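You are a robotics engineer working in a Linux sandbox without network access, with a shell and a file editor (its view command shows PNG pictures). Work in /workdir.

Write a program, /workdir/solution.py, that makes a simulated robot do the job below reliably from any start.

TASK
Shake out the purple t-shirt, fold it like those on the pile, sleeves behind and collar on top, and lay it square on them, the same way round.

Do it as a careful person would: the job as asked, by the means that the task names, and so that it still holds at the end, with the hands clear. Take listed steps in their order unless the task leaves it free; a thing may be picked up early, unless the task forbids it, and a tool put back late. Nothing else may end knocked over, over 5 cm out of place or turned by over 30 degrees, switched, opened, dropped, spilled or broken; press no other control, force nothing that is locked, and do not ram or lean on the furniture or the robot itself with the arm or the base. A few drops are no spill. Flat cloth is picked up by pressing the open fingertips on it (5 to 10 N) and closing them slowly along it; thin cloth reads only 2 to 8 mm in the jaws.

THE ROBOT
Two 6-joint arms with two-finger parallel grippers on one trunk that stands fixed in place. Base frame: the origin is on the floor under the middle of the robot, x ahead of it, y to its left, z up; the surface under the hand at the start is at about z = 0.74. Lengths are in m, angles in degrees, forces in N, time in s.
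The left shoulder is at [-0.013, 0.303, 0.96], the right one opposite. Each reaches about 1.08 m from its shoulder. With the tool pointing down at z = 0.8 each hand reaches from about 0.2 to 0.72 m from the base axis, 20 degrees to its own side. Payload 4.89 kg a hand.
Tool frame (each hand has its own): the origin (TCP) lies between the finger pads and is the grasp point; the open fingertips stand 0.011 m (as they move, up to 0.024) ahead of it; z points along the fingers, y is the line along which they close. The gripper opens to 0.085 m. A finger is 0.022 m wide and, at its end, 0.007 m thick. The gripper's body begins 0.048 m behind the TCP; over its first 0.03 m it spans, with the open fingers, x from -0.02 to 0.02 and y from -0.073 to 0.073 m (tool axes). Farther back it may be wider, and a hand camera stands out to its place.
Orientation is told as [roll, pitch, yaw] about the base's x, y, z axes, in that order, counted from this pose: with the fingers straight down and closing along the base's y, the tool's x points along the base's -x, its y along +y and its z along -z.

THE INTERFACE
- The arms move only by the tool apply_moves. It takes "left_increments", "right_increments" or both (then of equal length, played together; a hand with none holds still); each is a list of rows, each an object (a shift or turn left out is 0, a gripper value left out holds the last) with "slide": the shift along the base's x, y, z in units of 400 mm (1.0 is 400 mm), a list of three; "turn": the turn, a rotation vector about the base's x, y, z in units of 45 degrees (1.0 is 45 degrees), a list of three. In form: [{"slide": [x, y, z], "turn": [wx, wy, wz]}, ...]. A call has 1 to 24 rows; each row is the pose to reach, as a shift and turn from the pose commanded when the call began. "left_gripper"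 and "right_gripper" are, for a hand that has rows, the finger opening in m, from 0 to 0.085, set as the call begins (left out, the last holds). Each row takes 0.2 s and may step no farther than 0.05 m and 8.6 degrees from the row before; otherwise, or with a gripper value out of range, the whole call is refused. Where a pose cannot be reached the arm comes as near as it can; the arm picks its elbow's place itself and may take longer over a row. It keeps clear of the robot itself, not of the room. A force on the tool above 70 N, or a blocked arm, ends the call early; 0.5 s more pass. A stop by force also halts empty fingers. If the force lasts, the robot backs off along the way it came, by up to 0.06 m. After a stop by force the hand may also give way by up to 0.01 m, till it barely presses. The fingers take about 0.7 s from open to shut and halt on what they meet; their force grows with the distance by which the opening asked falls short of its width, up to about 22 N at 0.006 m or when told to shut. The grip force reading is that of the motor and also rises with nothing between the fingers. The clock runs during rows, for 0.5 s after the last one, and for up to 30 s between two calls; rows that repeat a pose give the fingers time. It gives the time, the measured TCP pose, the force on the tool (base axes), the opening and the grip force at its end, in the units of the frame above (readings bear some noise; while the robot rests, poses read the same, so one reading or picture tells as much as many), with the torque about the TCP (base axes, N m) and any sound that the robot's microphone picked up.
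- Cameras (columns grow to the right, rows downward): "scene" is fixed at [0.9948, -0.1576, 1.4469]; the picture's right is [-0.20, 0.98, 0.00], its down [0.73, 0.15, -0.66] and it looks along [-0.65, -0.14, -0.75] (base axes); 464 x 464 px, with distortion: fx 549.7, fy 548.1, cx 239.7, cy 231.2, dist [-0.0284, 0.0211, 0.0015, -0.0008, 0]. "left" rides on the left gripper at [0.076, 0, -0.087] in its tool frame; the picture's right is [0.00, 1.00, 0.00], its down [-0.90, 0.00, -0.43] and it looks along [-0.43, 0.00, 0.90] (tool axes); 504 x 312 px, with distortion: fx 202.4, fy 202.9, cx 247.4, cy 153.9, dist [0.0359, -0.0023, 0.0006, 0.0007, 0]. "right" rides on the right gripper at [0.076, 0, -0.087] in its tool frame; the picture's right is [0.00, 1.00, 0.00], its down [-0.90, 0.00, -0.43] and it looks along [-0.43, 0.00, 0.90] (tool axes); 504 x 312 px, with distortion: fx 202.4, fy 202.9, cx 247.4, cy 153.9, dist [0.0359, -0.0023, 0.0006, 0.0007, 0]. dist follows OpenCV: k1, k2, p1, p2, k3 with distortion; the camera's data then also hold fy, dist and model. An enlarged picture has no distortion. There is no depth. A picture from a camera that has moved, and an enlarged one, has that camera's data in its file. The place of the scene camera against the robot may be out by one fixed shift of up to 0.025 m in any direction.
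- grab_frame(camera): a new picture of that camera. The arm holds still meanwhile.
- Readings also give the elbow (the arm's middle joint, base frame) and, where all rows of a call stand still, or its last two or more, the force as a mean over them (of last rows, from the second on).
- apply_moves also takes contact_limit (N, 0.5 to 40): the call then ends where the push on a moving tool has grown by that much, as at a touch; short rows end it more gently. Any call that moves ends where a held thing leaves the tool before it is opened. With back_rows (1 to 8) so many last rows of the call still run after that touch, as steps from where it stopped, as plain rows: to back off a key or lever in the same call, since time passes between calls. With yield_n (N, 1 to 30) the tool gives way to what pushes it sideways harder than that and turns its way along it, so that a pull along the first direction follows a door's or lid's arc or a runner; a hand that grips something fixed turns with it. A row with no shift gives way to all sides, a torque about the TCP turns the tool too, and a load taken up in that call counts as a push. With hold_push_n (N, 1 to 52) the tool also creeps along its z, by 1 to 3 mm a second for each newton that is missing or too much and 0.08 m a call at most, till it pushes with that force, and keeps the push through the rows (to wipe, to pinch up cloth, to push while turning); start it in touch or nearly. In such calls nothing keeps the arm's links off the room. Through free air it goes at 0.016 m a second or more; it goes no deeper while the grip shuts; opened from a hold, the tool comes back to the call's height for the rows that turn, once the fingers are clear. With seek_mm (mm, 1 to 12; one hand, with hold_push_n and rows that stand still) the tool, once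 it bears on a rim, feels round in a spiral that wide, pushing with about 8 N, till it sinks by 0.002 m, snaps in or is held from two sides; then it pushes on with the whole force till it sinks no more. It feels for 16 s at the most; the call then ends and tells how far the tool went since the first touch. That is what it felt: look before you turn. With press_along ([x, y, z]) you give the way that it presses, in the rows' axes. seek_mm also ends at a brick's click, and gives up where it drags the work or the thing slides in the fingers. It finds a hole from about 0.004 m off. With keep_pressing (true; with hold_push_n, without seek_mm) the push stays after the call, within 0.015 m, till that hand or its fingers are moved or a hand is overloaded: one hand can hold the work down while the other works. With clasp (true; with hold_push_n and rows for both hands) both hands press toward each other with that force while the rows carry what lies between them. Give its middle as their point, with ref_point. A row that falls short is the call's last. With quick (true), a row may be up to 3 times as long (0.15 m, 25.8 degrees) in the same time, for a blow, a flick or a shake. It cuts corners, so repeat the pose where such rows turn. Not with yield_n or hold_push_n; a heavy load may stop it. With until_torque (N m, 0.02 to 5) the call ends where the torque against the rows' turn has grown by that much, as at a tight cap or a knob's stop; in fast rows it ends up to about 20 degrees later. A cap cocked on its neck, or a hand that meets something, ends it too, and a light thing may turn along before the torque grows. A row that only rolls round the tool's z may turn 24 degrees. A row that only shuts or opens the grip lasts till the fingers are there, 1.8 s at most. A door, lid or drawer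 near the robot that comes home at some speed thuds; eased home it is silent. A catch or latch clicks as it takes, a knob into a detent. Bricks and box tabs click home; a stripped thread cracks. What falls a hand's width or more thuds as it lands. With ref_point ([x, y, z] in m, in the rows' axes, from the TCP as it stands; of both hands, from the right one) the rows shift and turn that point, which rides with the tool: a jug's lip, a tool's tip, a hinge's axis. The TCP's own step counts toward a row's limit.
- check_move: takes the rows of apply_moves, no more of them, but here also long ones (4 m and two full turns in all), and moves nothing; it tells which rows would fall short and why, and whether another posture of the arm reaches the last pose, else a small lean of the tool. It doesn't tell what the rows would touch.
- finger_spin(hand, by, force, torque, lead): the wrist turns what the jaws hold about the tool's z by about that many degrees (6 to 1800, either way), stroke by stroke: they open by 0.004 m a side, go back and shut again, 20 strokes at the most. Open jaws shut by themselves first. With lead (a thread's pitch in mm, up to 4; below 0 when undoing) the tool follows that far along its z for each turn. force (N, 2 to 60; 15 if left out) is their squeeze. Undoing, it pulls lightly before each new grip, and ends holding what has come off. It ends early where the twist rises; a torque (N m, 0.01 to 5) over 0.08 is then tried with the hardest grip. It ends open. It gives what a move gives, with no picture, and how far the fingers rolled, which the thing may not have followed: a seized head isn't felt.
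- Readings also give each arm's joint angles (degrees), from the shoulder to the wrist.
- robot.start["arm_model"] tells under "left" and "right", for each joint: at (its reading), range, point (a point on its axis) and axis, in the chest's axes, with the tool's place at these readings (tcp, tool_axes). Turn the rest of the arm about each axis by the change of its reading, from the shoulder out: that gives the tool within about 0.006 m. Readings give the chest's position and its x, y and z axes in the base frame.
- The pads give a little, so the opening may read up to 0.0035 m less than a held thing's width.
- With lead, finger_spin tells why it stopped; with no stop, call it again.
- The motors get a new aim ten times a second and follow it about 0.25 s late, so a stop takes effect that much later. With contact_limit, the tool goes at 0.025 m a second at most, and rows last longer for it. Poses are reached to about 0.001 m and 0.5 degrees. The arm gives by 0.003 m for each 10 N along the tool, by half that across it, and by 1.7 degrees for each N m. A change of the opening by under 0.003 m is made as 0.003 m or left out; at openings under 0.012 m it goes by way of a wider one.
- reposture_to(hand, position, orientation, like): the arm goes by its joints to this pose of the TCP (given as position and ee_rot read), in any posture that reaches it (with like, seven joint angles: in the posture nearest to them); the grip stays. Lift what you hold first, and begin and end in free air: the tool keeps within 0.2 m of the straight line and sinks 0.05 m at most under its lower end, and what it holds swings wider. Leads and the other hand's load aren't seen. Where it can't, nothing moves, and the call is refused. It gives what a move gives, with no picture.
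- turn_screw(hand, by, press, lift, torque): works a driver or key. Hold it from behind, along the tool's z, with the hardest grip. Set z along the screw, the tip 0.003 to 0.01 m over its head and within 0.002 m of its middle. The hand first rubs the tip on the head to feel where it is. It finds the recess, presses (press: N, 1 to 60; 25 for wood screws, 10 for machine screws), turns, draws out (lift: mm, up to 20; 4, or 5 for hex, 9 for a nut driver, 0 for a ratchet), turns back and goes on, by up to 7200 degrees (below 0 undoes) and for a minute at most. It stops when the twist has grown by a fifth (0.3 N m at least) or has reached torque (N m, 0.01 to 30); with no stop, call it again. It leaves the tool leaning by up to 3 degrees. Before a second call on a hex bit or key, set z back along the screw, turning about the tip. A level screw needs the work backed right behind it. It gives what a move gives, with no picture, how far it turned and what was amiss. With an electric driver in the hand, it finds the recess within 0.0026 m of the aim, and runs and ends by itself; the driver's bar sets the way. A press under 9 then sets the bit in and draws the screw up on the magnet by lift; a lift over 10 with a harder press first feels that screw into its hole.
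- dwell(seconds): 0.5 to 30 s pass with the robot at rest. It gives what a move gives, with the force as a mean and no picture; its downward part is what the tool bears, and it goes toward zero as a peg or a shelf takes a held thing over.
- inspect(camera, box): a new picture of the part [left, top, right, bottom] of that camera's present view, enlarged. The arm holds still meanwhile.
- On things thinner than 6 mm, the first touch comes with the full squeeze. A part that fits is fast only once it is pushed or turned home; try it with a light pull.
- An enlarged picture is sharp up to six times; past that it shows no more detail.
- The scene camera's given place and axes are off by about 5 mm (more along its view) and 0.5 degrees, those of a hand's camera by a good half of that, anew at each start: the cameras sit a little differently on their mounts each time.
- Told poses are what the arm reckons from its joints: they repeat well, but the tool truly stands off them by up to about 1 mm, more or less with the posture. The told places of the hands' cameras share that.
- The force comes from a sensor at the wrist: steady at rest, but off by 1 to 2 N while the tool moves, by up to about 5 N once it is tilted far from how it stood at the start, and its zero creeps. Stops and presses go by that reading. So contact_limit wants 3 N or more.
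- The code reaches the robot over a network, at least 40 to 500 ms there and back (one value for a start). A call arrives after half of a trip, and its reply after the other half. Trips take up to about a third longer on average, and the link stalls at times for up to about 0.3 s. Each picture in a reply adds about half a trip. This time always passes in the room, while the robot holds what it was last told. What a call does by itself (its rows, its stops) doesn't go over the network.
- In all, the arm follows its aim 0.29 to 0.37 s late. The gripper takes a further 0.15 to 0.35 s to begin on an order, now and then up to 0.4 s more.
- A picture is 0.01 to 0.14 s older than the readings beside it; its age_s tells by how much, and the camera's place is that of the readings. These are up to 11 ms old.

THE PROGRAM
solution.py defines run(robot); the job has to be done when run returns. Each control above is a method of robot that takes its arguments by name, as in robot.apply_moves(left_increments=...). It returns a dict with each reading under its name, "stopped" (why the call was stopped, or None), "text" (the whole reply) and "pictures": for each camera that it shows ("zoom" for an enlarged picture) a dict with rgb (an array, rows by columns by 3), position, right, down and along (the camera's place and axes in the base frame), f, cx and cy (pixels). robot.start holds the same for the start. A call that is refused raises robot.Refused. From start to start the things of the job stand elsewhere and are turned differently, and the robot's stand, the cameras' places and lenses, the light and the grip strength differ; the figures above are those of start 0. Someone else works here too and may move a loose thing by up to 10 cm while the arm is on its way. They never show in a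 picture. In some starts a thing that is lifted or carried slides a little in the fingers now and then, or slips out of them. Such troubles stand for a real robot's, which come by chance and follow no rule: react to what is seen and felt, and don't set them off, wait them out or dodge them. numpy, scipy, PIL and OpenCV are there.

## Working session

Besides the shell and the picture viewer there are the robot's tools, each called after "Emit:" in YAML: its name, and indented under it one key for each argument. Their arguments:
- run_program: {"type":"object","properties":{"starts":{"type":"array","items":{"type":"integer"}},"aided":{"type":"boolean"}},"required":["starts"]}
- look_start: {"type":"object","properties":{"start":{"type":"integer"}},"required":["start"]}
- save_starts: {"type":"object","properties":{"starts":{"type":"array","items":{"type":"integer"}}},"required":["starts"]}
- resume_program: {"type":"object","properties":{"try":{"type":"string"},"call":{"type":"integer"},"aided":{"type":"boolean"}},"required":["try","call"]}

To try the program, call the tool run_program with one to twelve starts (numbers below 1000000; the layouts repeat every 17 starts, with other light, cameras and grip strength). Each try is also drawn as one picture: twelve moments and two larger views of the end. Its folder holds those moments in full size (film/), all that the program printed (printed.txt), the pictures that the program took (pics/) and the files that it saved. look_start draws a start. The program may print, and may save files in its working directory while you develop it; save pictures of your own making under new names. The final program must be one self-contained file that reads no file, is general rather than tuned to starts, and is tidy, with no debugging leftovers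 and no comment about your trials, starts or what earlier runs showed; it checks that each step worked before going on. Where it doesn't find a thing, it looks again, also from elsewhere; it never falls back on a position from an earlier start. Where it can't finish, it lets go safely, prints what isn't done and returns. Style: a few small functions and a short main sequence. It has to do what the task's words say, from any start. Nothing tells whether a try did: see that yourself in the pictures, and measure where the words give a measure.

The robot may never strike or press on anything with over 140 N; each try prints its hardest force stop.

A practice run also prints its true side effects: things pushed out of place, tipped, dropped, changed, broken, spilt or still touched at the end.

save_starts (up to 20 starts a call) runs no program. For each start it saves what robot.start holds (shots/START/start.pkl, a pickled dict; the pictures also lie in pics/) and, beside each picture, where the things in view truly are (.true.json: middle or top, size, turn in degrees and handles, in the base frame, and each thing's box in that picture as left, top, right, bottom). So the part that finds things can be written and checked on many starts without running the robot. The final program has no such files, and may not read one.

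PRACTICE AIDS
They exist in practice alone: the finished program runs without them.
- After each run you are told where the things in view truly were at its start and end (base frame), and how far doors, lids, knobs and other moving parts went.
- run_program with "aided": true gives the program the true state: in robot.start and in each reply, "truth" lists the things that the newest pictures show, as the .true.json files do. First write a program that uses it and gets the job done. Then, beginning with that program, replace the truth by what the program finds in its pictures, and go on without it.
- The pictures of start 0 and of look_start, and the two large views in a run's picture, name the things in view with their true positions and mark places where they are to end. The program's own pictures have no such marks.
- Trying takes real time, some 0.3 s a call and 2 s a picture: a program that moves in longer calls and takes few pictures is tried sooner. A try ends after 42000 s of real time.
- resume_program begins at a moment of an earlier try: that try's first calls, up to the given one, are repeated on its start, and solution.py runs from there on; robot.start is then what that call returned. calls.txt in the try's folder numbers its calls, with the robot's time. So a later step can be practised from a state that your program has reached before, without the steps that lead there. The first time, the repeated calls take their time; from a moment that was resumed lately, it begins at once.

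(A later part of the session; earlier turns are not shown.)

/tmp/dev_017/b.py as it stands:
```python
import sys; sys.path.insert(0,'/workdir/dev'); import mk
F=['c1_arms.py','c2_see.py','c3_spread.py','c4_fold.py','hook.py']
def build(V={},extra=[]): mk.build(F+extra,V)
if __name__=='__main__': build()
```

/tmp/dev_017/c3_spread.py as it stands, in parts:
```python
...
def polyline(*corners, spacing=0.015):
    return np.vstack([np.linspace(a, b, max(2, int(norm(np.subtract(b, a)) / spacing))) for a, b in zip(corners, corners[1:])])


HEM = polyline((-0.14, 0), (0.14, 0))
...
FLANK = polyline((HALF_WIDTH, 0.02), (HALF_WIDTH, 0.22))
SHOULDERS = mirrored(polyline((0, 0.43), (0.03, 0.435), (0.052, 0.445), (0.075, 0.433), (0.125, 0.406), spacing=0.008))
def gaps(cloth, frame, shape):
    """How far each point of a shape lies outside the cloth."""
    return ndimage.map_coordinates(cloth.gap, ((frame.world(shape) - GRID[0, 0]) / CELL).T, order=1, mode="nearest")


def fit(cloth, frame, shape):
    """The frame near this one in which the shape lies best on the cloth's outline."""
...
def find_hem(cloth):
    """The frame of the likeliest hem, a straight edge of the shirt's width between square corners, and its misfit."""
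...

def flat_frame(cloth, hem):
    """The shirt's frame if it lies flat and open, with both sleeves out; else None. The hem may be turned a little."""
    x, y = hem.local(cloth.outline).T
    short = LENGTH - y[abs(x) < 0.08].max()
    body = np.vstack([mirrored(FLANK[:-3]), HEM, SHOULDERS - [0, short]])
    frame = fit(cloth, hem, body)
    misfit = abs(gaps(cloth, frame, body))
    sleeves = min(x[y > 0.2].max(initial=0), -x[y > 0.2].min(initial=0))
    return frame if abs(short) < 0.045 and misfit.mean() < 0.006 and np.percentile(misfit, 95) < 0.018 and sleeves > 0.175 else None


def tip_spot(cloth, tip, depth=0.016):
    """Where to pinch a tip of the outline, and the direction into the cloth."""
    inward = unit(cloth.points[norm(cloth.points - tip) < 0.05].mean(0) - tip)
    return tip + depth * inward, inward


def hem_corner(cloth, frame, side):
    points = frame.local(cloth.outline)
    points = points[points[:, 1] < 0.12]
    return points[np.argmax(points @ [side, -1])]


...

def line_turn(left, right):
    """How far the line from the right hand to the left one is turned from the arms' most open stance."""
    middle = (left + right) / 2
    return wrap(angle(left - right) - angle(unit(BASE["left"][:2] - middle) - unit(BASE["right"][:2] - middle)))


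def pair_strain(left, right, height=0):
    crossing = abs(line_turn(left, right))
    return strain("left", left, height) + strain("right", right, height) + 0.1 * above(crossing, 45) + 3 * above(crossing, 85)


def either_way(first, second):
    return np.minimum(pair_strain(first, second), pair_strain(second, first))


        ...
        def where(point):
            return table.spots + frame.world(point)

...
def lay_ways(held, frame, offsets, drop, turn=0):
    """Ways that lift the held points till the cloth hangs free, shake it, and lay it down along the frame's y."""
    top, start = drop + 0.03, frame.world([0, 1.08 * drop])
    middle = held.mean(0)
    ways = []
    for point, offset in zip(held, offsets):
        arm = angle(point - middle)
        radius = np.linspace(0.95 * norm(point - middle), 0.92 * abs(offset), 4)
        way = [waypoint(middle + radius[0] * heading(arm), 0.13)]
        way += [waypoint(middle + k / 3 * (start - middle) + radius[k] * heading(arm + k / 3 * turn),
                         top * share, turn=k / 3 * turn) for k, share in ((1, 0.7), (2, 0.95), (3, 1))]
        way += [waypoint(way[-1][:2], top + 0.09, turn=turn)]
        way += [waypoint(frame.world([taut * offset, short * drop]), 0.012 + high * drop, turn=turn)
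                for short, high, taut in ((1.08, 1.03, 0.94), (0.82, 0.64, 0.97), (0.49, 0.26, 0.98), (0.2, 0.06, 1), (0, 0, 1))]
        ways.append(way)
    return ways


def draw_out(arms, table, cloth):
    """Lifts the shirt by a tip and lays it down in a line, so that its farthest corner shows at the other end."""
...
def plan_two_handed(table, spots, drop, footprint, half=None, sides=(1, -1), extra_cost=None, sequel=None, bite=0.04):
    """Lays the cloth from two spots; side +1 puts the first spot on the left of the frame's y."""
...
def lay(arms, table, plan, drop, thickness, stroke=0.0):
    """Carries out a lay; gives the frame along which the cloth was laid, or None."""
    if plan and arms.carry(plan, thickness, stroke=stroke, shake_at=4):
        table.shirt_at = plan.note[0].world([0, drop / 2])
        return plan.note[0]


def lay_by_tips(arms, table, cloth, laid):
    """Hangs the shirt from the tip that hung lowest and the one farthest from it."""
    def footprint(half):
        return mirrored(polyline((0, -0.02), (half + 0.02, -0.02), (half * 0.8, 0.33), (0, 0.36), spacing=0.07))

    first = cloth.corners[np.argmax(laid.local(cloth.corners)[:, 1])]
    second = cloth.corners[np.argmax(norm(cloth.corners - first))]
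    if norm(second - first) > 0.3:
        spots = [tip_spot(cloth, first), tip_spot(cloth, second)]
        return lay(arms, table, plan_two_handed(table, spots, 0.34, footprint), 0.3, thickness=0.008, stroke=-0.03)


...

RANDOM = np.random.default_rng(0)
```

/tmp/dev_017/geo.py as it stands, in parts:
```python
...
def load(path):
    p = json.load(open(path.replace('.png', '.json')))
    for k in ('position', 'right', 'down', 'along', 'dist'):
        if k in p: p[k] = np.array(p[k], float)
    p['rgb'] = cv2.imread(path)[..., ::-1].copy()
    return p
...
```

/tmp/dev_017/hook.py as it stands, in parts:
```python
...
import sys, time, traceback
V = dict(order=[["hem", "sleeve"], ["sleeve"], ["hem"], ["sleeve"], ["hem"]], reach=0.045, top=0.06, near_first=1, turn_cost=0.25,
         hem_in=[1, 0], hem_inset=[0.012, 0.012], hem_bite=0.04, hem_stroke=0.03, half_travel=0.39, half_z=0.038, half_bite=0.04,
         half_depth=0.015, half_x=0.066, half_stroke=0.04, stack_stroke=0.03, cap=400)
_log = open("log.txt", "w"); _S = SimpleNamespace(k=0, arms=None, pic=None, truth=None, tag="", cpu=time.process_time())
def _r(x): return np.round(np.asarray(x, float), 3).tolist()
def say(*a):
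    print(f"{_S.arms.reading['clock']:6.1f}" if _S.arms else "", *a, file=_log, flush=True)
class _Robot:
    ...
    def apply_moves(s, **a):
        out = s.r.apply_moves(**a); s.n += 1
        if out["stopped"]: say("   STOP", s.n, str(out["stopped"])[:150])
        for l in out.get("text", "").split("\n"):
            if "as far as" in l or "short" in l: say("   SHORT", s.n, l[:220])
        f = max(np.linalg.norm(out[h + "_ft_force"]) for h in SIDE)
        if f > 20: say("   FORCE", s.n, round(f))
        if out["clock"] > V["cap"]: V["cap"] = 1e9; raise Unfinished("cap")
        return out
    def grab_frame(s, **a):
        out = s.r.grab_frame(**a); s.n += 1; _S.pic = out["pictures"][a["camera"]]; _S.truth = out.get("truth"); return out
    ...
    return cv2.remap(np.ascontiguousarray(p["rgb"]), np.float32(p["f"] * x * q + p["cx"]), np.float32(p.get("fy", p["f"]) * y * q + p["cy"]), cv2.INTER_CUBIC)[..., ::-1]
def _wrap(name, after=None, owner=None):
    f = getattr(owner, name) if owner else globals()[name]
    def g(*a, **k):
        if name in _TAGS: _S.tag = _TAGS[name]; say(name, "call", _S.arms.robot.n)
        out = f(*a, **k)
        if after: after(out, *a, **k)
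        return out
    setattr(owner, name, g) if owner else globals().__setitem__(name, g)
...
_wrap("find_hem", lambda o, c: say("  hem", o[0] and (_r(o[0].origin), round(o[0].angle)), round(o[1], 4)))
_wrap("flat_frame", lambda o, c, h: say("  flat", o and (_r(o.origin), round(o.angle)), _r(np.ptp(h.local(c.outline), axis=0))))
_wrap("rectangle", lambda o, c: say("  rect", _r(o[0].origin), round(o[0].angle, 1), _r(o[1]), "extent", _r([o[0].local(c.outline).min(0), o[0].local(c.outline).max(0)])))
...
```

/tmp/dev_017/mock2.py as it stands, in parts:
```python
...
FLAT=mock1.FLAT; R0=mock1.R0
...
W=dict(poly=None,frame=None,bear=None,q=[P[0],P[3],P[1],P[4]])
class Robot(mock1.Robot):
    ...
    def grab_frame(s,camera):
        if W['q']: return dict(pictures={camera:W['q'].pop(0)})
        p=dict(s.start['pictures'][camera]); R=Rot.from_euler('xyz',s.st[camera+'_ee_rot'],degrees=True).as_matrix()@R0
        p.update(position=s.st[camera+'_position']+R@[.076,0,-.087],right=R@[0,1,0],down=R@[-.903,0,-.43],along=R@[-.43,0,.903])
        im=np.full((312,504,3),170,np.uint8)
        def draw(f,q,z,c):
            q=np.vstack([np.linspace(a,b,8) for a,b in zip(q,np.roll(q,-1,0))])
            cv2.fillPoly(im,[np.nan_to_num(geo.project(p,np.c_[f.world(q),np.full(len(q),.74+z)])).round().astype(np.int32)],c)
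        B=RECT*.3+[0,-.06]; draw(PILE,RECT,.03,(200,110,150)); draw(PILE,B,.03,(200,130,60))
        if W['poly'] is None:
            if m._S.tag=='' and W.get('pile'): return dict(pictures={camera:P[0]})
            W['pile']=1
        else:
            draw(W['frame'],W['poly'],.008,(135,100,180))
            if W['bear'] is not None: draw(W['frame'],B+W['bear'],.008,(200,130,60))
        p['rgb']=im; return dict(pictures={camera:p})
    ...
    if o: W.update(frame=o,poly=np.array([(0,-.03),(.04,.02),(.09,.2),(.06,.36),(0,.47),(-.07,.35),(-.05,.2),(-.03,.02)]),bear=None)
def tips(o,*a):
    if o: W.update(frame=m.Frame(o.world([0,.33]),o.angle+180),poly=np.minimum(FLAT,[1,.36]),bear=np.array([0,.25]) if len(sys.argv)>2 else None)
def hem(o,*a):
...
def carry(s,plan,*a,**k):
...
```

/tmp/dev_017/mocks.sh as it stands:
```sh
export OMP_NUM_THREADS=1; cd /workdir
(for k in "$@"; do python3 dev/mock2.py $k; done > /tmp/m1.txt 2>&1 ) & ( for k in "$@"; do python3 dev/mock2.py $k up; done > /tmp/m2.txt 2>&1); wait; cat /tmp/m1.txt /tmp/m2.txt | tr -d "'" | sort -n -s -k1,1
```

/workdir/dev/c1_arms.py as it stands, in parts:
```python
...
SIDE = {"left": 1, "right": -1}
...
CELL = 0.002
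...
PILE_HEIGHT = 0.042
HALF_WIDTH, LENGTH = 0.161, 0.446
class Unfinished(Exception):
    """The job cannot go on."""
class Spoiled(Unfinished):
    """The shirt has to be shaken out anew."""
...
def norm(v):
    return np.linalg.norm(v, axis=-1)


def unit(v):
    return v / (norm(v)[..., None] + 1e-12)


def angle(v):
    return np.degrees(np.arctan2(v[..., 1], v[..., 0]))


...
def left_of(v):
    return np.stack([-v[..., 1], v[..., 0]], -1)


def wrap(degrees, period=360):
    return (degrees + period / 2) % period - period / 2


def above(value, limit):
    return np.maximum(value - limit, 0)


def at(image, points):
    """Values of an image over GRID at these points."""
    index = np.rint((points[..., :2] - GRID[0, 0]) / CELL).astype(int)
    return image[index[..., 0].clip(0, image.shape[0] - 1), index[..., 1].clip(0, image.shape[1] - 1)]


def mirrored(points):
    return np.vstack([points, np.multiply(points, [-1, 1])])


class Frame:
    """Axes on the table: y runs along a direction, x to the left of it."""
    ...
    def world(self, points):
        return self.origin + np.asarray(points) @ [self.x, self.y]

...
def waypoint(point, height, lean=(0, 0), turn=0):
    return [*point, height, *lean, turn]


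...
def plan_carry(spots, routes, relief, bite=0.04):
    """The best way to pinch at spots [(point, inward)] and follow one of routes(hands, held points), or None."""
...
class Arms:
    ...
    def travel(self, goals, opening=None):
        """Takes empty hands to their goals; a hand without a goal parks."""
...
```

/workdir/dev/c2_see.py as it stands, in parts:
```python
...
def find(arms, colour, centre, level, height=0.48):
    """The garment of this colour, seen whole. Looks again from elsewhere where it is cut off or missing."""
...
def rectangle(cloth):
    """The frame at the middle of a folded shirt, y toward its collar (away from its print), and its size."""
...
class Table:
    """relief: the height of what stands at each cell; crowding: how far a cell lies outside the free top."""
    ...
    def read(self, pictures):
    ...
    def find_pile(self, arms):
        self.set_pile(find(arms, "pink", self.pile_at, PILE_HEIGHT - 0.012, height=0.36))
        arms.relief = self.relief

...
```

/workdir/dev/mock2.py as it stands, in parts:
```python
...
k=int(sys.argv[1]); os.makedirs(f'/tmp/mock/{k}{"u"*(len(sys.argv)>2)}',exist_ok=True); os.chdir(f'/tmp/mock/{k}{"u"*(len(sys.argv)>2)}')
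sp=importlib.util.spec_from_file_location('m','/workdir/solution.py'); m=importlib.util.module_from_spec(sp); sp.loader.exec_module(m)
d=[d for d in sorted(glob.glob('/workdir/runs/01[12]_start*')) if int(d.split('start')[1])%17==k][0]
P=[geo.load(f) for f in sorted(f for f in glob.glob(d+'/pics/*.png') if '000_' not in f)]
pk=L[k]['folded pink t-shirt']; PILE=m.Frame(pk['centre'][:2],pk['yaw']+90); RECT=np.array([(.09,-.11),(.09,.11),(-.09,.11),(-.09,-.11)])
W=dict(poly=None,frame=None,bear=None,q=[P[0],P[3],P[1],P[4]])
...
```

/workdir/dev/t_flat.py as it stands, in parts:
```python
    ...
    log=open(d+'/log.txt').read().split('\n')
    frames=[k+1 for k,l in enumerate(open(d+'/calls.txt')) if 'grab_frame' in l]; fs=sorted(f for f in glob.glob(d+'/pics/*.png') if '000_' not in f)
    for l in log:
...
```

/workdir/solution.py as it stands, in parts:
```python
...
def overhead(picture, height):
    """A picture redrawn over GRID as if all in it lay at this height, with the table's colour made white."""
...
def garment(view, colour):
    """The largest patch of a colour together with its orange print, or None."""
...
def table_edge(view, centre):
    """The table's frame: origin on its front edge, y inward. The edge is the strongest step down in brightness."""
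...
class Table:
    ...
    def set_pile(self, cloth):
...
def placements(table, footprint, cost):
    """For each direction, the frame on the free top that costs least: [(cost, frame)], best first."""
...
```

View /workdir/v/a.png

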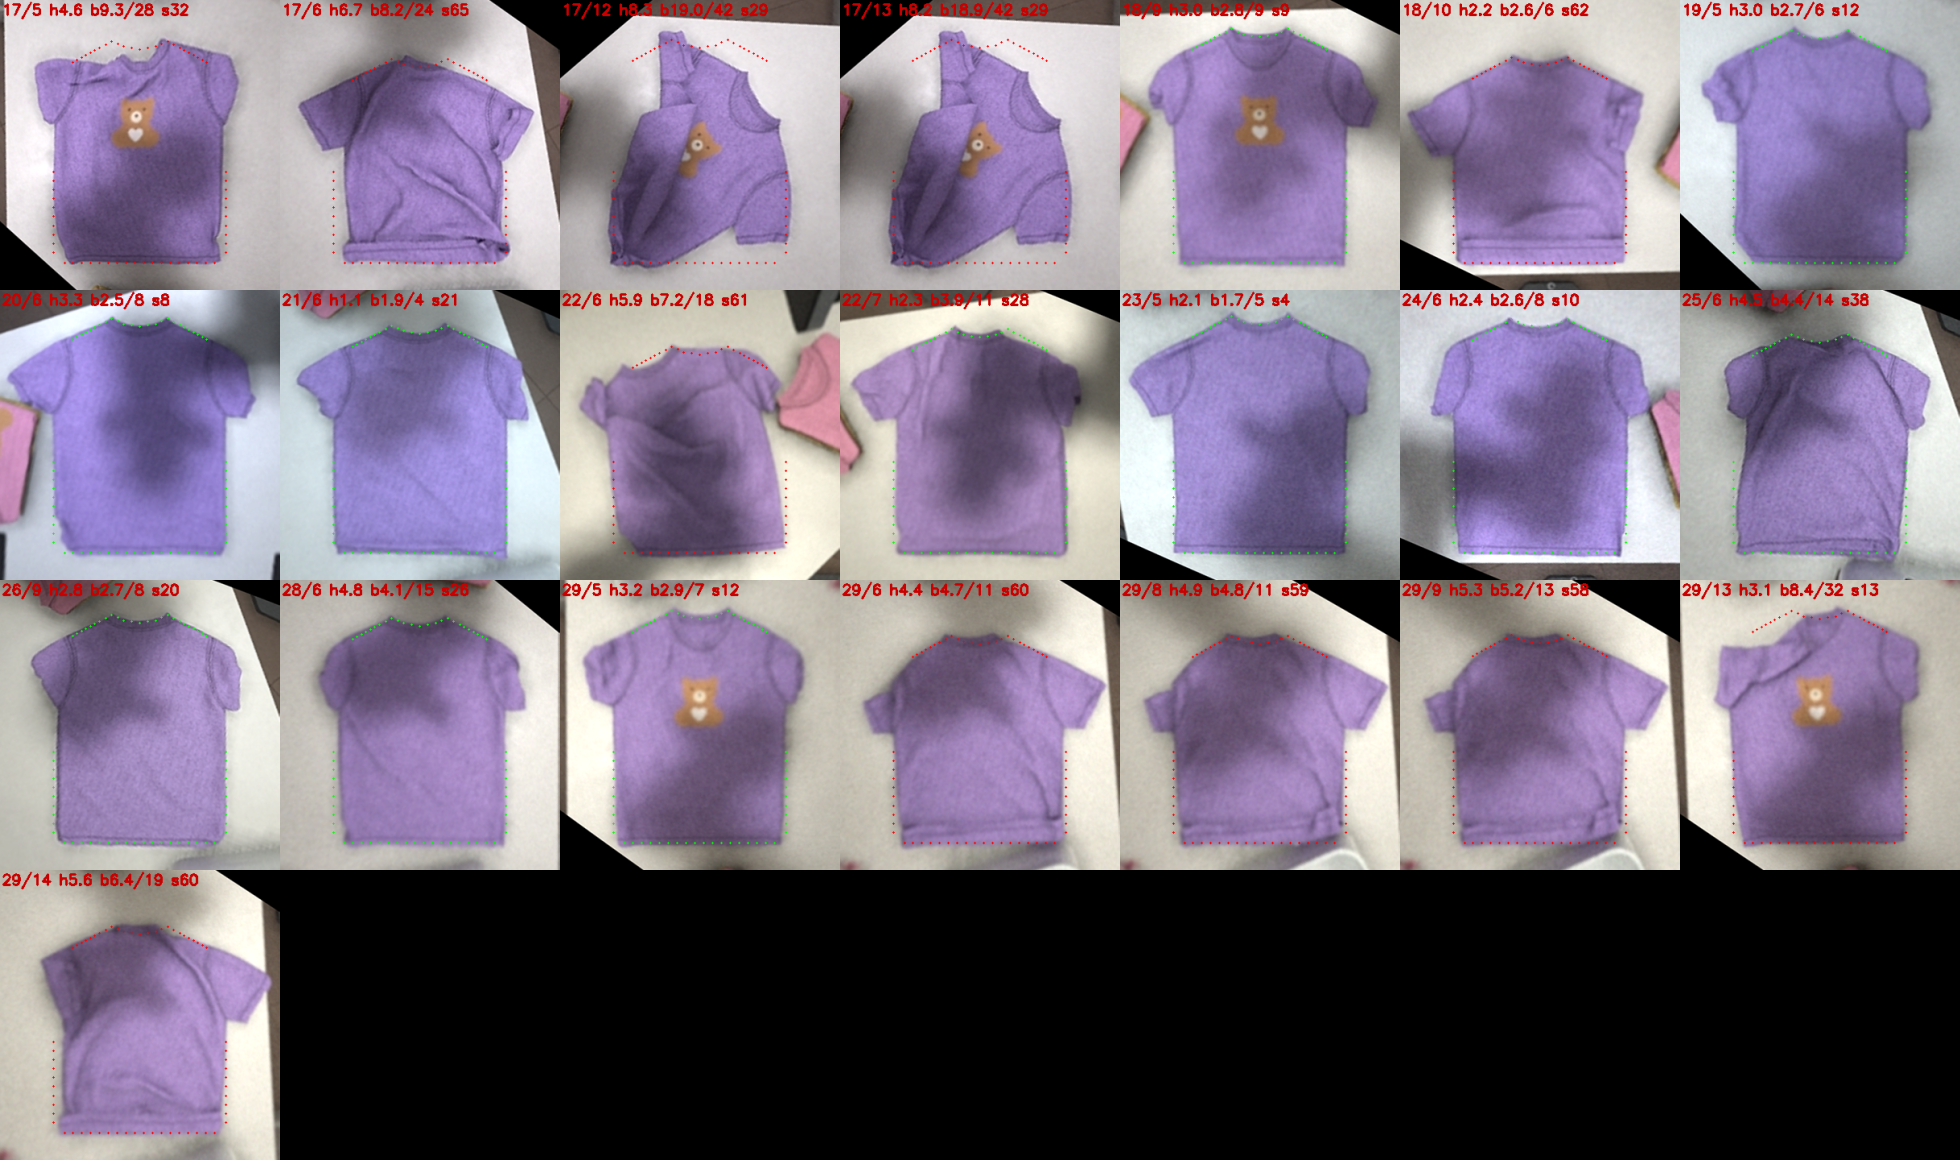

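```bash
cd /workdir; python3 - <<'EOF'
s=open('dev/c3_spread.py').read()
a=s.index('def line_turn'); b=s.index('def pair_strain'); s=s[:a]+s[b:]
s=s.replace('''

RANDOM = np.random.default_rng(0)
''','')
a=s.index('def flat_frame'); b=s.index('def tip_spot')
s=s[:a]+'''def flat_frame(cloth, hem, slack):
    """The shirt's frame if it lies flat and open with both sleeves out, within limits times the slack; else None."""
    x, y = hem.local(cloth.outline).T
    short = LENGTH - y[abs(x) < 0.08].max()
    body = np.vstack([mirrored(FLANK[:-3]), HEM, SHOULDERS - [0, short]])
    frame = fit(cloth, hem, body)
    misfit = abs(gaps(cloth, frame, body))
    sleeves = min(x[y > 0.2].max(initial=0), -x[y > 0.2].min(initial=0))
    if max(abs(short) / 0.025, misfit.mean() / 0.0034, np.percentile(misfit, 95) / 0.011) < slack and sleeves > 0.175:
        return frame


'''+s[b:]
s=s.replace("top, start = drop + 0.03, frame","top, start = drop + 0.05, frame")
s=s.replace("for short, high, taut in ((1.08, 1.03, 0.94), (0.82, 0.64, 0.97), (0.49, 0.26, 0.98), (0.2, 0.06, 1), (0, 0, 1))]",
 "for short, high, taut in zip((1.08, 0.82, 0.49, 0.2, 0), V[\"profile\"], (0.94, 0.97, 0.98, 1, 1))]")
a=s.index('def lay_by_tips')
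s=s[:a]+'''def lay_by_tips(arms, table, cloth, tips, sides=(1, -1)):
    """Hangs the shirt from two tips of its outline."""
    def footprint(half):
        return mirrored(polyline((0, -0.02), (half + 0.02, -0.02), (half * 0.8, 0.33), (0, 0.36), spacing=0.07))

    if norm(tips[0] - tips[1]) > 0.3:
        plan = plan_two_handed(table, [tip_spot(cloth, tip) for tip in tips], 0.34, footprint, sides=sides)
        return lay(arms, table, plan, 0.3, thickness=0.008, stroke=-0.03)


def far_tips(cloth, laid):
    """The tip that hung lowest, and the one farthest from it."""
    first = cloth.corners[np.argmax(laid.local(cloth.corners)[:, 1])]
    return first, cloth.corners[np.argmax(norm(cloth.corners - first))]


def sleeve_tips(cloth, hem):
    points = cloth.outline[hem.local(cloth.outline)[:, 1] > 0.2]
    return [points[np.argmax(hem.local(points) @ [side, 0.3])] for side in (1, -1)]


def lay_by_hem(arms, table, cloth, hem, face_up):
    """Hangs the shirt from the corners of its hem and lays it on its face where both hands can fold it."""
    def half(held):
        return HALF_WIDTH - 0.002 - np.mean(abs(hem.local(held)[:, 0] - corners[:, 0]))

    def footprint(_):
        return mirrored(polyline((0, -0.05), (0.09, -0.05), (0.175, -0.025), (0.175, 0.2), (0.225, 0.32), (0.07, 0.425), (0, 0.425), spacing=0.06))

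    def folding(where, degrees):
        halving = np.min([sum(pair_strain(where([x, y]), where([-x, y])) for y in (-0.02, 0.39)) for x in (0.07, -0.07)], 0)
        sides = sum(np.minimum(either_way(where([0.15 * side, 0]), where([0.21 * side, 0.32])), 30) for side in (1, -1))
        return halving + sides + V["turn_cost"] * above(abs(wrap(degrees + 180 - table.pile.angle)), 25)

    def sequel(laid):
        frame = Frame(laid.world([0, -0.015]), laid.angle)
        halvings = [plan_half_fold(table, Frame(frame.world([drift, 0]), frame.angle), [[0.066, 0.42], [-0.066, 0.42]]) for drift in (0.02, -0.02)]
        sides = [plan_side_fold(table, frame, side, [[0.149, 0.012], [0.205, 0.32]]) for side in (1, -1)]
        return sum(0.15 * plan.cost if plan else 250 for plan in halvings) + sum(min(0.3 * plan.cost, 60) if plan else 60 for plan in sides)

    P = V["flip_pinch" if face_up else "hem_pinch"]
    corners = np.array([hem_corner(cloth, hem, side) for side in (1, -1)])
    inward = unit(np.array(P["inward"], float))
    spots = [(hem.world(corner + np.multiply(P["inset"], [-side, 1])), hem.world(inward * [-side, 1]) - hem.origin)
             for corner, side in zip(corners, (1, -1))]
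    plan = plan_two_handed(table, spots, 0.44, footprint, half, [-1 if face_up else 1], folding, sequel, P["bite"])
    return lay(arms, table, plan, 0.42, thickness=0.004, stroke=P["stroke"])


def shake_out(arms, table):
    """Lays the shirt down again and again till it lies flat on its face; gives what is seen then, and its frame."""
    laid, history = None, []
    for _ in range(16):
        cloth = find(arms, "purple", table.shirt_at, 0.006)
        table.shirt_at = cloth.points.mean(0)
        hem, misfit = find_hem(cloth)
        face_up = len(cloth.emblem) * CELL ** 2 > 0.002
        if misfit < 0.009 and not face_up and history[-1:] in (["hem"], ["flip"]):
            flat = flat_frame(cloth, hem, min(0.7 + 0.3 * max(history.count("hem"), 1), 1.7))
            if flat:
                return cloth, flat
        tangled = history[-1:] == ["tips"] and cloth.area < 0.055 or history[-3:] == ["tips"] * 3
        if misfit < 0.009 and face_up and V["flip"] == "sleeves" and history[-2:] != ["sleeves"] * 2:
            step, laid = "sleeves", lay_by_tips(arms, table, cloth, sleeve_tips(cloth, hem), [1])
        elif misfit < 0.009 and history[-3:] not in (["hem"] * 3, ["flip"] * 3) and (laid or history[-1:] != ["hem"]):
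            step, laid = "flip" if face_up else "hem", lay_by_hem(arms, table, cloth, hem, face_up)
        elif laid and not tangled:
            step, laid = "tips", lay_by_tips(arms, table, cloth, far_tips(cloth, laid))
        else:
            step, laid = "draw", draw_out(arms, table, cloth)
        history.append(step)
    raise Unfinished("the shirt could not be spread flat")
'''
open('dev/c3_spread.py','w').write(s)
EOF
cat > dev/c4_fold.py <<'EOF'


# ---------------------------------------------------------------- folding

FOLD_LINE = 0.092


def arc(start, end, top, height, lean):
    """A way that turns cloth over from one point to another."""
    return [waypoint(start + k * (end - start), 0.004 + k * height + top * (1 - abs(2 * k - 1) ** 1.5),
                     k * lean * unit(end - start)) for k in np.arange(1, 7) / 6]


def follow(arms, cloth, frame, side):
    """Looks at the shirt again and finds its frame by the part of the outline that was left alone."""
    still = frame.local(cloth.outline[::4])
    still = still[side * still[:, 0] < 0.04]
    now = find(arms, "purple", frame.world([0, LENGTH / 2]), 0.008)
    shifts = [0, now.points.mean(0) - cloth.points.mean(0)]
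    frames = [fit(now, Frame(frame.origin + shift, frame.angle), still) for shift in shifts]
    frame = min(frames, key=lambda found: abs(gaps(now, found, still)).mean())
    if abs(gaps(now, frame, still)).mean() > 0.008:
        raise Spoiled("the shirt slid out of shape")
    return now, frame


def flap_spot(cloth, frame, side, zone):
    """Where to take hold of a side's hem corner or sleeve, and how far that part sticks out over the fold line."""
    points = frame.local(cloth.outline) * [side, 1]
    points = points[points[:, 1] < 0.14] if zone == "hem" else points[points[:, 1] >= 0.22]
    excess = points[:, 0].max() - FOLD_LINE
    if zone == "hem":
        points = points[points[:, 0] > FOLD_LINE + 0.5 * excess] if excess > 0 else points
        return points[np.argmax(points @ [1, -0.7])] + [-0.01, 0.012], excess
    return points[points[:, 0] > FOLD_LINE + excess - 0.012].mean(0) - [0.01, 0], excess


def plan_side_fold(table, frame, side, spots, layer=0, bite=0.03):
    """Turns the cloth at these spots, given as if on the left side, over that side's fold line."""
    def routes(hands, held):
        ways = []
        for point, (x, y) in zip(held, frame.local(held) * [side, 1]):
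            sleeve = y > 0.15
            goal = [side * min(2 * FOLD_LINE + V["slack"] - x, 0.06 if len(spots) == 2 or not sleeve else V["reach"]), y if sleeve else 0.012]
            top = max(0.7 * (x - FOLD_LINE), 0.03 if len(spots) == 2 or not sleeve else V["top"])
            ways.append(arc(point, frame.world(goal), top, V["sleeve_z"][layer] if sleeve else V["hem_z"], V["sleeve_lean" if sleeve else "hem_lean"]))
        yield 0, ways

    return plan_carry([(frame.world([side * x, y]), -side * frame.x) for x, y in spots], routes, table.relief, bite)


def fold_sides(arms, table, cloth, frame):
    """Folds both sides with their sleeves onto the back; gives what is seen then, and the frame."""
    for layer, side in enumerate(sorted((1, -1), key=lambda side: side * frame.x @ table.frame.y)):
        bite = V["side_bite"]
        for zones in V["order"]:
            spots, excesses = zip(*[flap_spot(cloth, frame, side, zone) for zone in zones])
            plan = plan_side_fold(table, frame, side, spots, layer, bite) if min(excesses) > 0.02 else None
            if plan:
                bite = bite if arms.carry(plan, stroke=V["side_stroke"]) else 0.042
                cloth, frame = follow(arms, cloth, frame, side)
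    return cloth, frame


def strip_frame(cloth, frame):
    """The frame of a shirt whose sides are folded in, from the middles of its two ends."""
    x, y = frame.local(cloth.points).T
    ends = [frame.world([np.percentile(x[abs(y - y.min() - place) < 0.03], [2, 98]).mean(), y.min() + place]) for place in (0.06, 0.34)]
    frame = Frame(ends[0], angle(ends[1] - ends[0]))
    return Frame(frame.world([0, np.percentile(frame.local(cloth.points)[:, 1], 1) - 0.004]), frame.angle)


def plan_half_fold(table, frame, spots):
    def routes(hands, held):
        yield 0, [arc(point, frame.world([x, y - V["half_travel"]]), 0.12, V["half_z"], V["half_lean"]) for point, (x, y) in zip(held, frame.local(held))]

    return plan_carry([(frame.world(spot), -frame.y) for spot in spots], routes, table.relief, V["half_bite"])


def fold_in_half(arms, table, cloth, frame):
    """Brings the shoulders over to the hem, so that the collar and the print face up."""
    for depth in V["half_depth"] + np.array([0, 0.007, 0.015]):
        frame = strip_frame(cloth, frame)
        x, y = frame.local(cloth.points).T
        plans = (plan_half_fold(table, frame, [[place, y[abs(x - place) < 0.008].max() - depth] for place in (half, -half)])
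                 for half in (0.066, 0.074))
        held = arms.carry(next(filter(None, plans), None), thickness=0.006, force=9, stroke=V["half_stroke"])
        cloth = find(arms, "purple", frame.world([0, LENGTH / (4 if held else 2)]), 0.014)
        length = np.ptp(frame.local(cloth.outline)[:, 1])
        if length < 0.27:
            return cloth
        if length < np.ptp(y) - 0.03:
            break
    raise Spoiled("the shirt could not be folded in half")


# ---------------------------------------------------------------- laying it on the pile

def plan_move(table, package, goal, size, spots, inward, pull):
    """Lifts the folded shirt by spots on one edge and lays it on the goal.
    pull: (distance left, height) along the way's end, for a hold 0.16 from the far edge; the first is the carrying height."""
    def routes(hands, held):
        start, back = goal.world(pull[0][0] * inward), goal.world(inward) - goal.origin
        least = wrap(goal.angle - package.angle)
        for turn in [least] + [least - 360 * np.sign(least)] * int(abs(least) > 130):
            ways = []
            for local in package.local(held):
                scale = (size / 2 @ abs(inward) - local @ inward) / 0.16
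                low = pull[-1][1]
                high = low + scale * (pull[0][1] - low)
                way = [waypoint(package.world(local + 0.02 * inward), 0.07)]
                way += [waypoint(Frame(package.origin + k * (start - package.origin), package.angle + k * turn).world(local + 0.03 * (1 - k) * inward),
                                 min(0.12 + 0.4 * k, high), turn=k * turn) for k in (0.1, 0.3, 0.55, 0.8, 1)]
                way += [waypoint(goal.world(local + short * scale * inward), low + scale * (height - low),
                                 -V["stack_lean"] * back * (1 - short / pull[1][0] * 0.7), turn) for short, height in pull[1:]]
                ways.append(way)
            yield abs(turn) / 4, ways

    return plan_carry([(package.world(spot), package.world(way_in) - package.origin) for spot, way_in in spots], routes, table.relief, V["stack_bite"])


def edge_spots(size, inward):
    """Two spots on the edge of a folded shirt from which this direction leads in."""
    along, depth = left_of(inward), V["stack_bite"] / 2 - 0.006
    spots = [end * along * (size / 2 - 0.026) - inward * (size / 2 - depth) for end in (1, -1)]
    return [(np.minimum(spot, [1, size[1] / 2 - 0.045]), inward) for spot in spots]


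def plan_staging(table, package, size):
    """Takes the folded shirt to a place beside the pile where it lies the same way round and both hands reach it."""
    frame = Frame([0, 0], table.pile.angle)
    crowding = at(table.crowding, table.spots[:, None] + frame.world(mirrored([[0.1, 0.12], [0.1, 0], [0.1, -0.12]])))
    cost = 3000 * crowding.max(1) + 100 * norm(table.spots - table.pile.world([0.3, 0]))
    cost += pair_strain(*(table.spots + frame.world([-0.08, y]) for y in (-0.09, 0.09)))
    goal = Frame(table.spots[cost.argmin()], frame.angle)
    plans = [plan_move(table, package, goal, size, edge_spots(size, inward), inward, [(0.11, 0.11), (0.06, 0.07), (0.025, 0.04), (0, 0.025)])
             for inward in np.array([[1.0, 0], [-1, 0], [0, 1]])]
    return min(filter(None, plans), key=lambda plan: plan.cost, default=None), goal


def plan_stacking(table, package, size):
    """Lifts the folded shirt by one edge onto the pile."""
    goal = Frame(table.pile.world(V["offset"]), table.pile.angle)
    for inward, pull in V["edges"]:
        inward = np.array(inward, float)
        spots = edge_spots(size, inward)
        plan = plan_move(table, package, goal, size, spots, inward, pull)
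        if plan is None and inward[0] > 0 and abs(wrap(package.angle - table.pile.angle)) < 20:
            plans = (plan_move(table, package, goal, size, [(np.array([x, 0.019]) - size / 2, np.array([0, 1.0])), spots[0]], inward, pull)
                     for x in (0.04, 0.07))
            plan = next(filter(None, plans), None)
        if plan:
            return plan


def stack(arms, table, cloth):
    for _ in range(4):
        package, size = rectangle(cloth)
        table.find_pile(arms)
        plan = plan_stacking(table, package, size)
        if plan and arms.carry(plan, thickness=0.014, force=12, stroke=-V["stack_stroke"], slow_from=V["slow_from"]):
            return find(arms, "purple", table.pile.origin, PILE_HEIGHT + 0.014, height=0.36)
        if plan is None:
            plan, package = plan_staging(table, package, size)
            arms.carry(plan, thickness=0.014, force=12, stroke=-V["stack_stroke"])
        cloth = find(arms, "purple", package.origin, 0.014)
    raise Spoiled("the folded shirt could not be taken to the pile")


def run(robot):
    arms = Arms(robot)
    try:
        table = Table(arms)
        cloth, frame = shake_out(arms, table)
        cloth, frame = fold_sides(arms, table, cloth, frame)
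        cloth = fold_in_half(arms, table, cloth, frame)
        rectangle(stack(arms, table, cloth))
    except Unfinished as reason:
        print("Not done:", reason)
    arms.travel({}, opening=0.085)
EOF
python3 - <<'EOF'
s=open('/workdir/dev/hook.py').read()
a=s.index('V = dict('); b=s.index('_log =')
s=s[:a]+'''_PART = [(0.24, 0.12), (0.16, 0.125), (0.11, 0.16), (0.068, 0.163), (0.04, 0.115), (0.015, 0.084), (0, 0.067)]
V = dict(order=[["hem", "sleeve"], ["sleeve"], ["hem"], ["sleeve"], ["hem"]], reach=0.03, top=0.075, turn_cost=0.25, pinch_wait=1,
         lay_wait=5, lay_step=0.045, profile=(1.03, 0.64, 0.26, 0.06, 0), flip="sleeves",
         hem_pinch=dict(inward=[1, 0], inset=[0.010, 0.014], bite=0.028, stroke=-0.02),
         flip_pinch=dict(inward=[0, 1], inset=[0.014, 0.010], bite=0.028, stroke=0.03),
         side_bite=0.03, side_stroke=0.02, slack=0.01, hem_z=0.014, hem_lean=10, sleeve_z=(0.024, 0.034), sleeve_lean=30,
         half_travel=0.405, half_z=0.038, half_bite=0.04, half_lean=40, half_depth=0.015, half_stroke=0.025,
         edges=[([1, 0], _PART)], offset=[0, 0.003], stack_bite=0.05, stack_lean=40, stack_stroke=0.02, slow_from=9, cap=400)
'''+s[b:]
s=s.replace('''        f = max(np.linalg.norm(out''','''        print(s.n, out["clock"], len(a.get("left_increments") or a["right_increments"]), *[k for k in ("quick", "hold_push_n") if k in a], *[(h[0], _r(out[h + "_position"]), out[h + "_ee_rot"], out[h + "_gripper_width"], out.get(h + "_joint angles")) for h in SIDE], file=_poses, flush=True)
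        f = max(np.linalg.norm(out''').replace('_log = open("log.txt", "w");','_log = open("log.txt", "w"); _poses = open("poses.txt", "w");')
s=s.replace('''def _wrap(name''','''def peek(arms):
    say("  peek call", arms.robot.n)
    for c in ("scene", "left", "right"):
        cv2.imwrite(f"p_{c}.png", np.asarray(arms.robot.grab_frame(camera=c)["pictures"][c]["rgb"])[..., ::-1])
    return True
def _wrap(name''',1)
s=s.replace('''_wrap("flat_frame", lambda o, c, h: say(''','''_wrap("plan_travel", lambda o, *a: (o.tight > .04 or len(o.route) > 4) and say("   route", len(o.route), "tight", round(o.tight, 3), "cost", round(o.cost)))
_wrap("strip_frame", lambda o, c, f: say("  strip", _r(o.origin), round(o.angle, 1), [_r(np.percentile(p[abs(p[:, 1] - y) < .01, 0], [0, 100])) for p in [o.local(c.points)] for y in (.02, .1, .2, .3, .37) if (abs(p[:, 1] - y) < .01).any()]))
_wrap("flat_frame", lambda o, c, h, k: say(''')
open('/workdir/dev/hook.py','w').write(s)
s=open('/workdir/dev/mock2.py').read()
s=s.replace("        if W['q']: return","        if camera=='scene': return dict(pictures={camera:s.start['pictures'][camera]})\n        if W['q']: return")
s=s.replace("def tips(o,*a):\n    if o: W.update(frame=m.Frame(o.world([0,.33]),o.angle+180),poly=np.minimum(FLAT,[1,.36]),bear=np.array([0,.25]) if len(sys.argv)>2 else None)","def tips(o,*a):\n    if o: W.update(frame=m.Frame(o.world([0,.33]),o.angle+180),poly=np.minimum(FLAT,[1,.36]),bear=np.array([0,.25]) if len(sys.argv)>2 and len(a)<5 else None)")
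open('/workdir/dev/mock2.py','w').write(s)
EOF
python3 dev/b.py; time bash dev/mocks.sh 0 1 2 3 4 5
```

```text
[]
0 lay 80 [-0.22  0.2 ] side (rl, 189) side (r, 5) side (r, 2) half (lr, 251) placed (rl, 618, 81, [38, 60]) clock 203.1
clock 278.5
0 lay -100 [0.12 0.29] side (lr, 135) side (r, 2) half None half None half None Not done: the shirt could not be folded in half
clock 156.9
clock 306.9
1 lay -20 [0.08 0.1 ] side (lr, 53) side (l, 4) side (l, 29) half (lr, 47) placed (lr, 1025, -191, [30, 50]) clock 211.0
1 lay -170 [0.03 0.45] side (l, 5) side (l, 2) side (lr, 41) half (rl, 159) placed (lr, 721, -40, [22, 60]) clock 222.1
2 lay -110 [0.12 0.32] side (lr, 116) side (r, 2) half (rl, 296) staged (rl, 87, -68, [30, 30]) placed (rl, 589, -2, [37, 54]) clock 215.2
2 lay 100 [-0.19  0.28] side (rl, 93) side (r, 5) side (r, 3) half (lr, 166) placed (rl, 624, 83, [29, 53]) clock 231.4
3 lay -20 [0.05 0.05] side (lr, 57) side (l, 4) side (l, 24) half (lr, 90) placed (lr, 665, -187, [16, 64]) placed (lr, 561, -190, [15, 64]) clock 256.7
3 lay 150 [-0.16  0.41] side (rl, 39) side (l, 31) side (l, 22) half (rl, 112) placed (rl, 73, 0, [37, 27]) clock 215.7
4 lay 90 [-0.2   0.23] side (rl, 165) side (r, 5) side (r, 53) half (lr, 177) staged (rl, 202, 104, [30, 40]) staged (rl, 57, -1, [30, 38]) staged (rl, 58, 2, [30, 38]) staged (rl, 56, -2, [30, 38]) Not done: the folded shirt could not be taken to the pile
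4 lay -110 [0.19 0.27] side (lr, 153) side (r, 7) side (r, 2) half (rl, 421) staged (rl, 102, -60, [33, 30]) staged (rl, 57, -1, [30, 38]) staged (rl, 58, 2, [30, 38]) staged (rl, 56, -2, [30, 38]) Not done: the folded shirt could not be taken to the pile
5 lay 10 [-0.14  0.08] side (rl, 7) side (lr, 26) half (lr, 32) placed (lr, 183, -172, [7, 37]) clock 188.6
5 lay -160 [0.07 0.45] side (lr, 7) side (lr, 10) half (rl, 139) placed (lr, 137, -2, [7, 37]) clock 206.1
real	1m24.085s
user	2m39.603s
sys	0m4.482s
```

```bash
cd /workdir; cat > dev/tb.py <<'EOF'
"""load the current build and a surveyed table of layout k (cached)"""
import sys, os, glob, pickle, time, numpy as np, importlib.util
sys.path.insert(0,'/workdir/dev'); import geo; from lay import L
os.makedirs('/tmp/mock/tb',exist_ok=True); os.chdir('/tmp/mock/tb')
src=open('/workdir/solution.py').read(); src=src[:src.index('_log = open')]
import types; m=types.ModuleType('m'); exec(src,m.__dict__)
def table(k):
    d=[d for d in sorted(glob.glob('/workdir/runs/01[12]_start*')) if int(d.split('start')[1])%17==k][0]
    P=[geo.load(f) for f in sorted(f for f in glob.glob(d+'/pics/*.png') if '000_' not in f)]
    t=m.Table.__new__(m.Table); v=m.overhead(P[0],.01); c=m.garment(v,v.purple&v.seen); t.shirt_at=c.points.mean(0); t.frame=m.table_edge(v,t.shirt_at); t.read([P[3],P[1],P[4]])
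    pk=L[k]['folded pink t-shirt']; f=m.Frame(pk['centre'][:2],pk['yaw']+90); r=m.rectangle; m.rectangle=lambda c:(f,np.array([.18,.214])); t.set_pile(None); m.rectangle=r
    return t
EOF
cat > dev/t_place.py <<'EOF'
from tb import *
for k in map(int,sys.argv[1:]):
    t=table(k); t0=time.time()
    fp=m.mirrored(m.polyline((0, -0.05), (0.09, -0.05), (0.175, -0.025), (0.175, 0.2), (0.225, 0.32), (0.07, 0.425), (0, 0.425), spacing=0.06))
    def cost(where,degrees):
        x=.135; total=m.either_way(where([x,0]),where([-x,0]))
        total=np.minimum(*[m.pair_strain(where([s*x,0]),where([-s*x,0]))+m.pair_strain(where([s*x,.475]),where([-s*x,.475]),.54) for s in (1,-1)])
        halving = np.min([sum(m.pair_strain(where([x, y]), where([-x, y])) for y in (-0.02, 0.39)) for x in (0.07, -0.07)], 0)
        sides = sum(np.minimum(m.either_way(where([0.15 * side, 0]), where([0.21 * side, 0.32])), 30) for side in (1, -1))
        return total+halving+sides
    print('layout',k,'pile',round(m.wrap(t.pile.angle-t.frame.angle)))
    for c,f in sorted(m.placements(t,fp,cost)[:20],key=lambda o:m.wrap(o[1].angle-t.frame.angle)):
        fr=m.Frame(f.world([0,-.015]),f.angle)
        hs=[m.plan_half_fold(t,m.Frame(fr.world([d,0]),fr.angle),[[.066,.42],[-.066,.42]]) for d in (.025,0,-.025)]
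        ss=[m.plan_side_fold(t,fr,s,[[.149,.012],[.205,.32]]) for s in (1,-1)]
        cr=m.at(t.crowding,f.world(fp))
        print(f'  {m.wrap(f.angle-t.frame.angle):5.0f}',t.frame.local(f.origin).round(2),'cost',round(c),'crowd',cr.max().round(3),'half',[h and round(h.cost) for h in hs],'sides',[h and round(h.cost) for h in ss])
    print('time',time.time()-t0)
EOF
export OMP_NUM_THREADS=1; cd dev; python3 t_place.py 0 4 > /tmp/p1.txt & python3 t_place.py 8 3 > /tmp/p2.txt; wait; cat /tmp/p1.txt /tmp/p2.txt
```

```text
layout 0 pile -18
   -160 [0.06 0.23] cost 627 crowd 0.213 half [167, 159, 158] sides [7, 44]
   -150 [0.07 0.25] cost 556 crowd 0.181 half [190, 166, 175] sides [None, 60]
   -140 [0.13 0.26] cost 502 crowd 0.158 half [210, 230, 236] sides [None, None]
   -130 [0.17 0.26] cost 467 crowd 0.146 half [None, None, None] sides [None, None]
   -120 [0.16 0.27] cost 403 crowd 0.112 half [None, 503, None] sides [None, None]
   -110 [0.15 0.28] cost 329 crowd 0.067 half [279, 401, 426] sides [None, 123]
   -100 [0.12 0.29] cost 252 crowd 0.022 half [266, 315, 310] sides [None, 127]
    -90 [0.15 0.23] cost 226 crowd 0.018 half [340, 330, 299] sides [None, 43]
    -80 [0.15 0.17] cost 295 crowd 0.036 half [360, 298, 263] sides [None, 13]
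    -70 [0.19 0.1 ] cost 459 crowd 0.101 half [None, None, None] sides [None, 8]
    -60 [0.27 0.04] cost 560 crowd 0.148 half [None, None, None] sides [None, 8]
     50 [-0.19  0.01] cost 558 crowd 0.164 half [117, 88, 86] sides [101, None]
     60 [-0.19  0.05] cost 415 crowd 0.134 half [209, 134, 179] sides [101, None]
     70 [-0.21  0.15] cost 267 crowd 0.052 half [175, 279, None] sides [176, None]
     80 [-0.22  0.2 ] cost 195 crowd 0.021 half [190, 280, 179] sides [187, None]
     90 [-0.24  0.24] cost 177 crowd 0.014 half [None, 188, 217] sides [164, None]
    100 [-0.2   0.25] cost 280 crowd 0.056 half [159, 193, None] sides [98, None]
    110 [-0.14  0.26] cost 388 crowd 0.092 half [None, None, None] sides [63, None]
    120 [-0.1   0.26] cost 504 crowd 0.122 half [None, None, None] sides [33, None]
    130 [-0.09  0.25] cost 623 crowd 0.156 half [190, 282, 365] sides [14, None]
time 11.85932469367981
layout 4 pile 12
   -160 [0.1  0.23] cost 654 crowd 0.218 half [167, 159, 158] sides [None, 61]
   -150 [0.13 0.24] cost 589 crowd 0.188 half [186, 187, 182] sides [None, None]
   -140 [0.19 0.25] cost 538 crowd 0.162 half [None, None, None] sides [None, None]
   -130 [0.18 0.26] cost 501 crowd 0.14 half [None, None, None] sides [None, None]
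   -120 [0.16 0.27] cost 431 crowd 0.105 half [412, 408, 408] sides [None, 170]
   -110 [0.19 0.27] cost 362 crowd 0.072 half [373, 305, 450] sides [None, 133]
   -100 [0.18 0.29] cost 279 crowd 0.033 half [None, None, 354] sides [None, 130]
    -90 [0.16 0.23] cost 274 crowd 0.025 half [482, None, None] sides [None, 42]
    -80 [0.2  0.15] cost 369 crowd 0.061 half [None, None, 398] sides [None, 11]
    -70 [0.23 0.07] cost 540 crowd 0.126 half [None, None, None] sides [None, 10]
    -60 [0.26 0.03] cost 687 crowd 0.162 half [None, None, None] sides [None, 8]
     50 [-0.14  0.01] cost 586 crowd 0.162 half [182, None, 193] sides [101, None]
     60 [-0.14  0.06] cost 434 crowd 0.13 half [None, None, None] sides [114, None]
     70 [-0.19  0.15] cost 295 crowd 0.052 half [155, None, None] sides [195, None]
     80 [-0.2  0.2] cost 229 crowd 0.027 half [200, 225, 240] sides [206, None]
     90 [-0.2   0.23] cost 233 crowd 0.03 half [179, 186, 227] sides [140, None]
    100 [-0.16  0.24] cost 327 crowd 0.066 half [None, None, None] sides [98, None]
    110 [-0.12  0.24] cost 435 crowd 0.106 half [None, None, None] sides [48, None]
    120 [-0.06  0.25] cost 564 crowd 0.129 half [None, None, None] sides [32, None]
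    130 [-0.03  0.24] cost 693 crowd 0.164 half [None, None, None] sides [19, None]
time 10.154756546020508
layout 8 pile 23
   -170 [0.03 0.27] cost 549 crowd 0.188 half [167, 159, 158] sides [7, 57]
   -160 [0.06 0.28] cost 512 crowd 0.168 half [167, 159, 158] sides [7, None]
   -150 [0.1  0.29] cost 455 crowd 0.139 half [190, 187, 228] sides [None, None]
   -140 [0.15 0.3 ] cost 402 crowd 0.115 half [None, None, None] sides [None, None]
   -130 [0.18 0.3 ] cost 386 crowd 0.108 half [None, None, None] sides [None, None]
   -120 [0.14 0.31] cost 341 crowd 0.069 half [None, None, None] sides [None, 130]
   -110 [0.14 0.31] cost 332 crowd 0.052 half [None, None, 247] sides [None, 86]
   -100 [0.15 0.3 ] cost 304 crowd 0.041 half [262, 359, None] sides [None, 69]
    -90 [0.16 0.22] cost 293 crowd 0.04 half [202, 340, None] sides [None, 16]
    -80 [0.19 0.22] cost 332 crowd 0.068 half [None, None, None] sides [None, 18]
    -70 [0.2  0.14] cost 420 crowd 0.087 half [None, None, None] sides [None, 8]
    -60 [0.21 0.06] cost 533 crowd 0.128 half [None, None, None] sides [None, 8]
     50 [-0.16  0.02] cost 456 crowd 0.153 half [None, 162, 132] sides [61, None]
     60 [-0.17  0.1 ] cost 344 crowd 0.087 half [None, None, None] sides [101, None]
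     70 [-0.2   0.16] cost 284 crowd 0.054 half [None, None, None] sides [115, None]
     80 [-0.22  0.23] cost 254 crowd 0.037 half [245, 257, 262] sides [141, None]
     90 [-0.23  0.28] cost 244 crowd 0.038 half [176, 204, 231] sides [179, None]
    100 [-0.19  0.24] cost 316 crowd 0.07 half [None, None, None] sides [51, None]
    110 [-0.16  0.28] cost 349 crowd 0.072 half [None, None, None] sides [47, None]
    120 [-0.13  0.29] cost 439 crowd 0.091 half [None, None, None] sides [29, None]
time 10.22282361984253
layout 3 pile -30
   -180 [-0.06  0.43] cost 147 crowd 0.022 half [181, 183, 198] sides [None, None]
   -170 [-0.05  0.41] cost 204 crowd 0.05 half [171, 182, 194] sides [None, None]
   -160 [-0.01  0.38] cost 253 crowd 0.075 half [168, 171, 176] sides [None, 7]
   -150 [-0.09  0.41] cost 243 crowd 0.086 half [None, None, 220] sides [None, 16]
   -140 [-0.06  0.35] cost 245 crowd 0.078 half [None, None, 328] sides [None, 16]
   -130 [-0.09  0.38] cost 238 crowd 0.077 half [None, None, None] sides [None, None]
   -120 [-0.05  0.32] cost 231 crowd 0.078 half [None, None, None] sides [None, None]
   -110 [0.   0.25] cost 264 crowd 0.092 half [None, None, None] sides [None, None]
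    -70 [0.11 0.14] cost 245 crowd 0.056 half [None, None, None] sides [88, 12]
    -60 [0.13 0.11] cost 254 crowd 0.08 half [None, 136, None] sides [None, 17]
    -30 [0.12 0.06] cost 253 crowd 0.072 half [81, 51, 38] sides [None, 69]
    -20 [0.05 0.05] cost 219 crowd 0.062 half [96, 83, 60] sides [None, 57]
    -10 [-0.04  0.05] cost 204 crowd 0.044 half [None, None, None] sides [None, 63]
    110 [-0.22  0.3 ] cost 271 crowd 0.048 half [None, 257, None] sides [None, None]
    120 [-0.21  0.38] cost 205 crowd 0.049 half [None, None, None] sides [46, None]
    130 [-0.25  0.41] cost 188 crowd 0.057 half [195, None, None] sides [None, None]
    140 [-0.16  0.45] cost 172 crowd 0.037 half [None, 215, None] sides [None, None]
    150 [-0.16  0.41] cost 161 crowd 0.035 half [121, 128, None] sides [26, None]
    160 [-0.14  0.45] cost 115 crowd 0.01 half [158, None, None] sides [None, None]
    170 [-0.13  0.45] cost 146 crowd 0.021 half [171, None, 260] sides [None, None]
time 10.892249584197998
```

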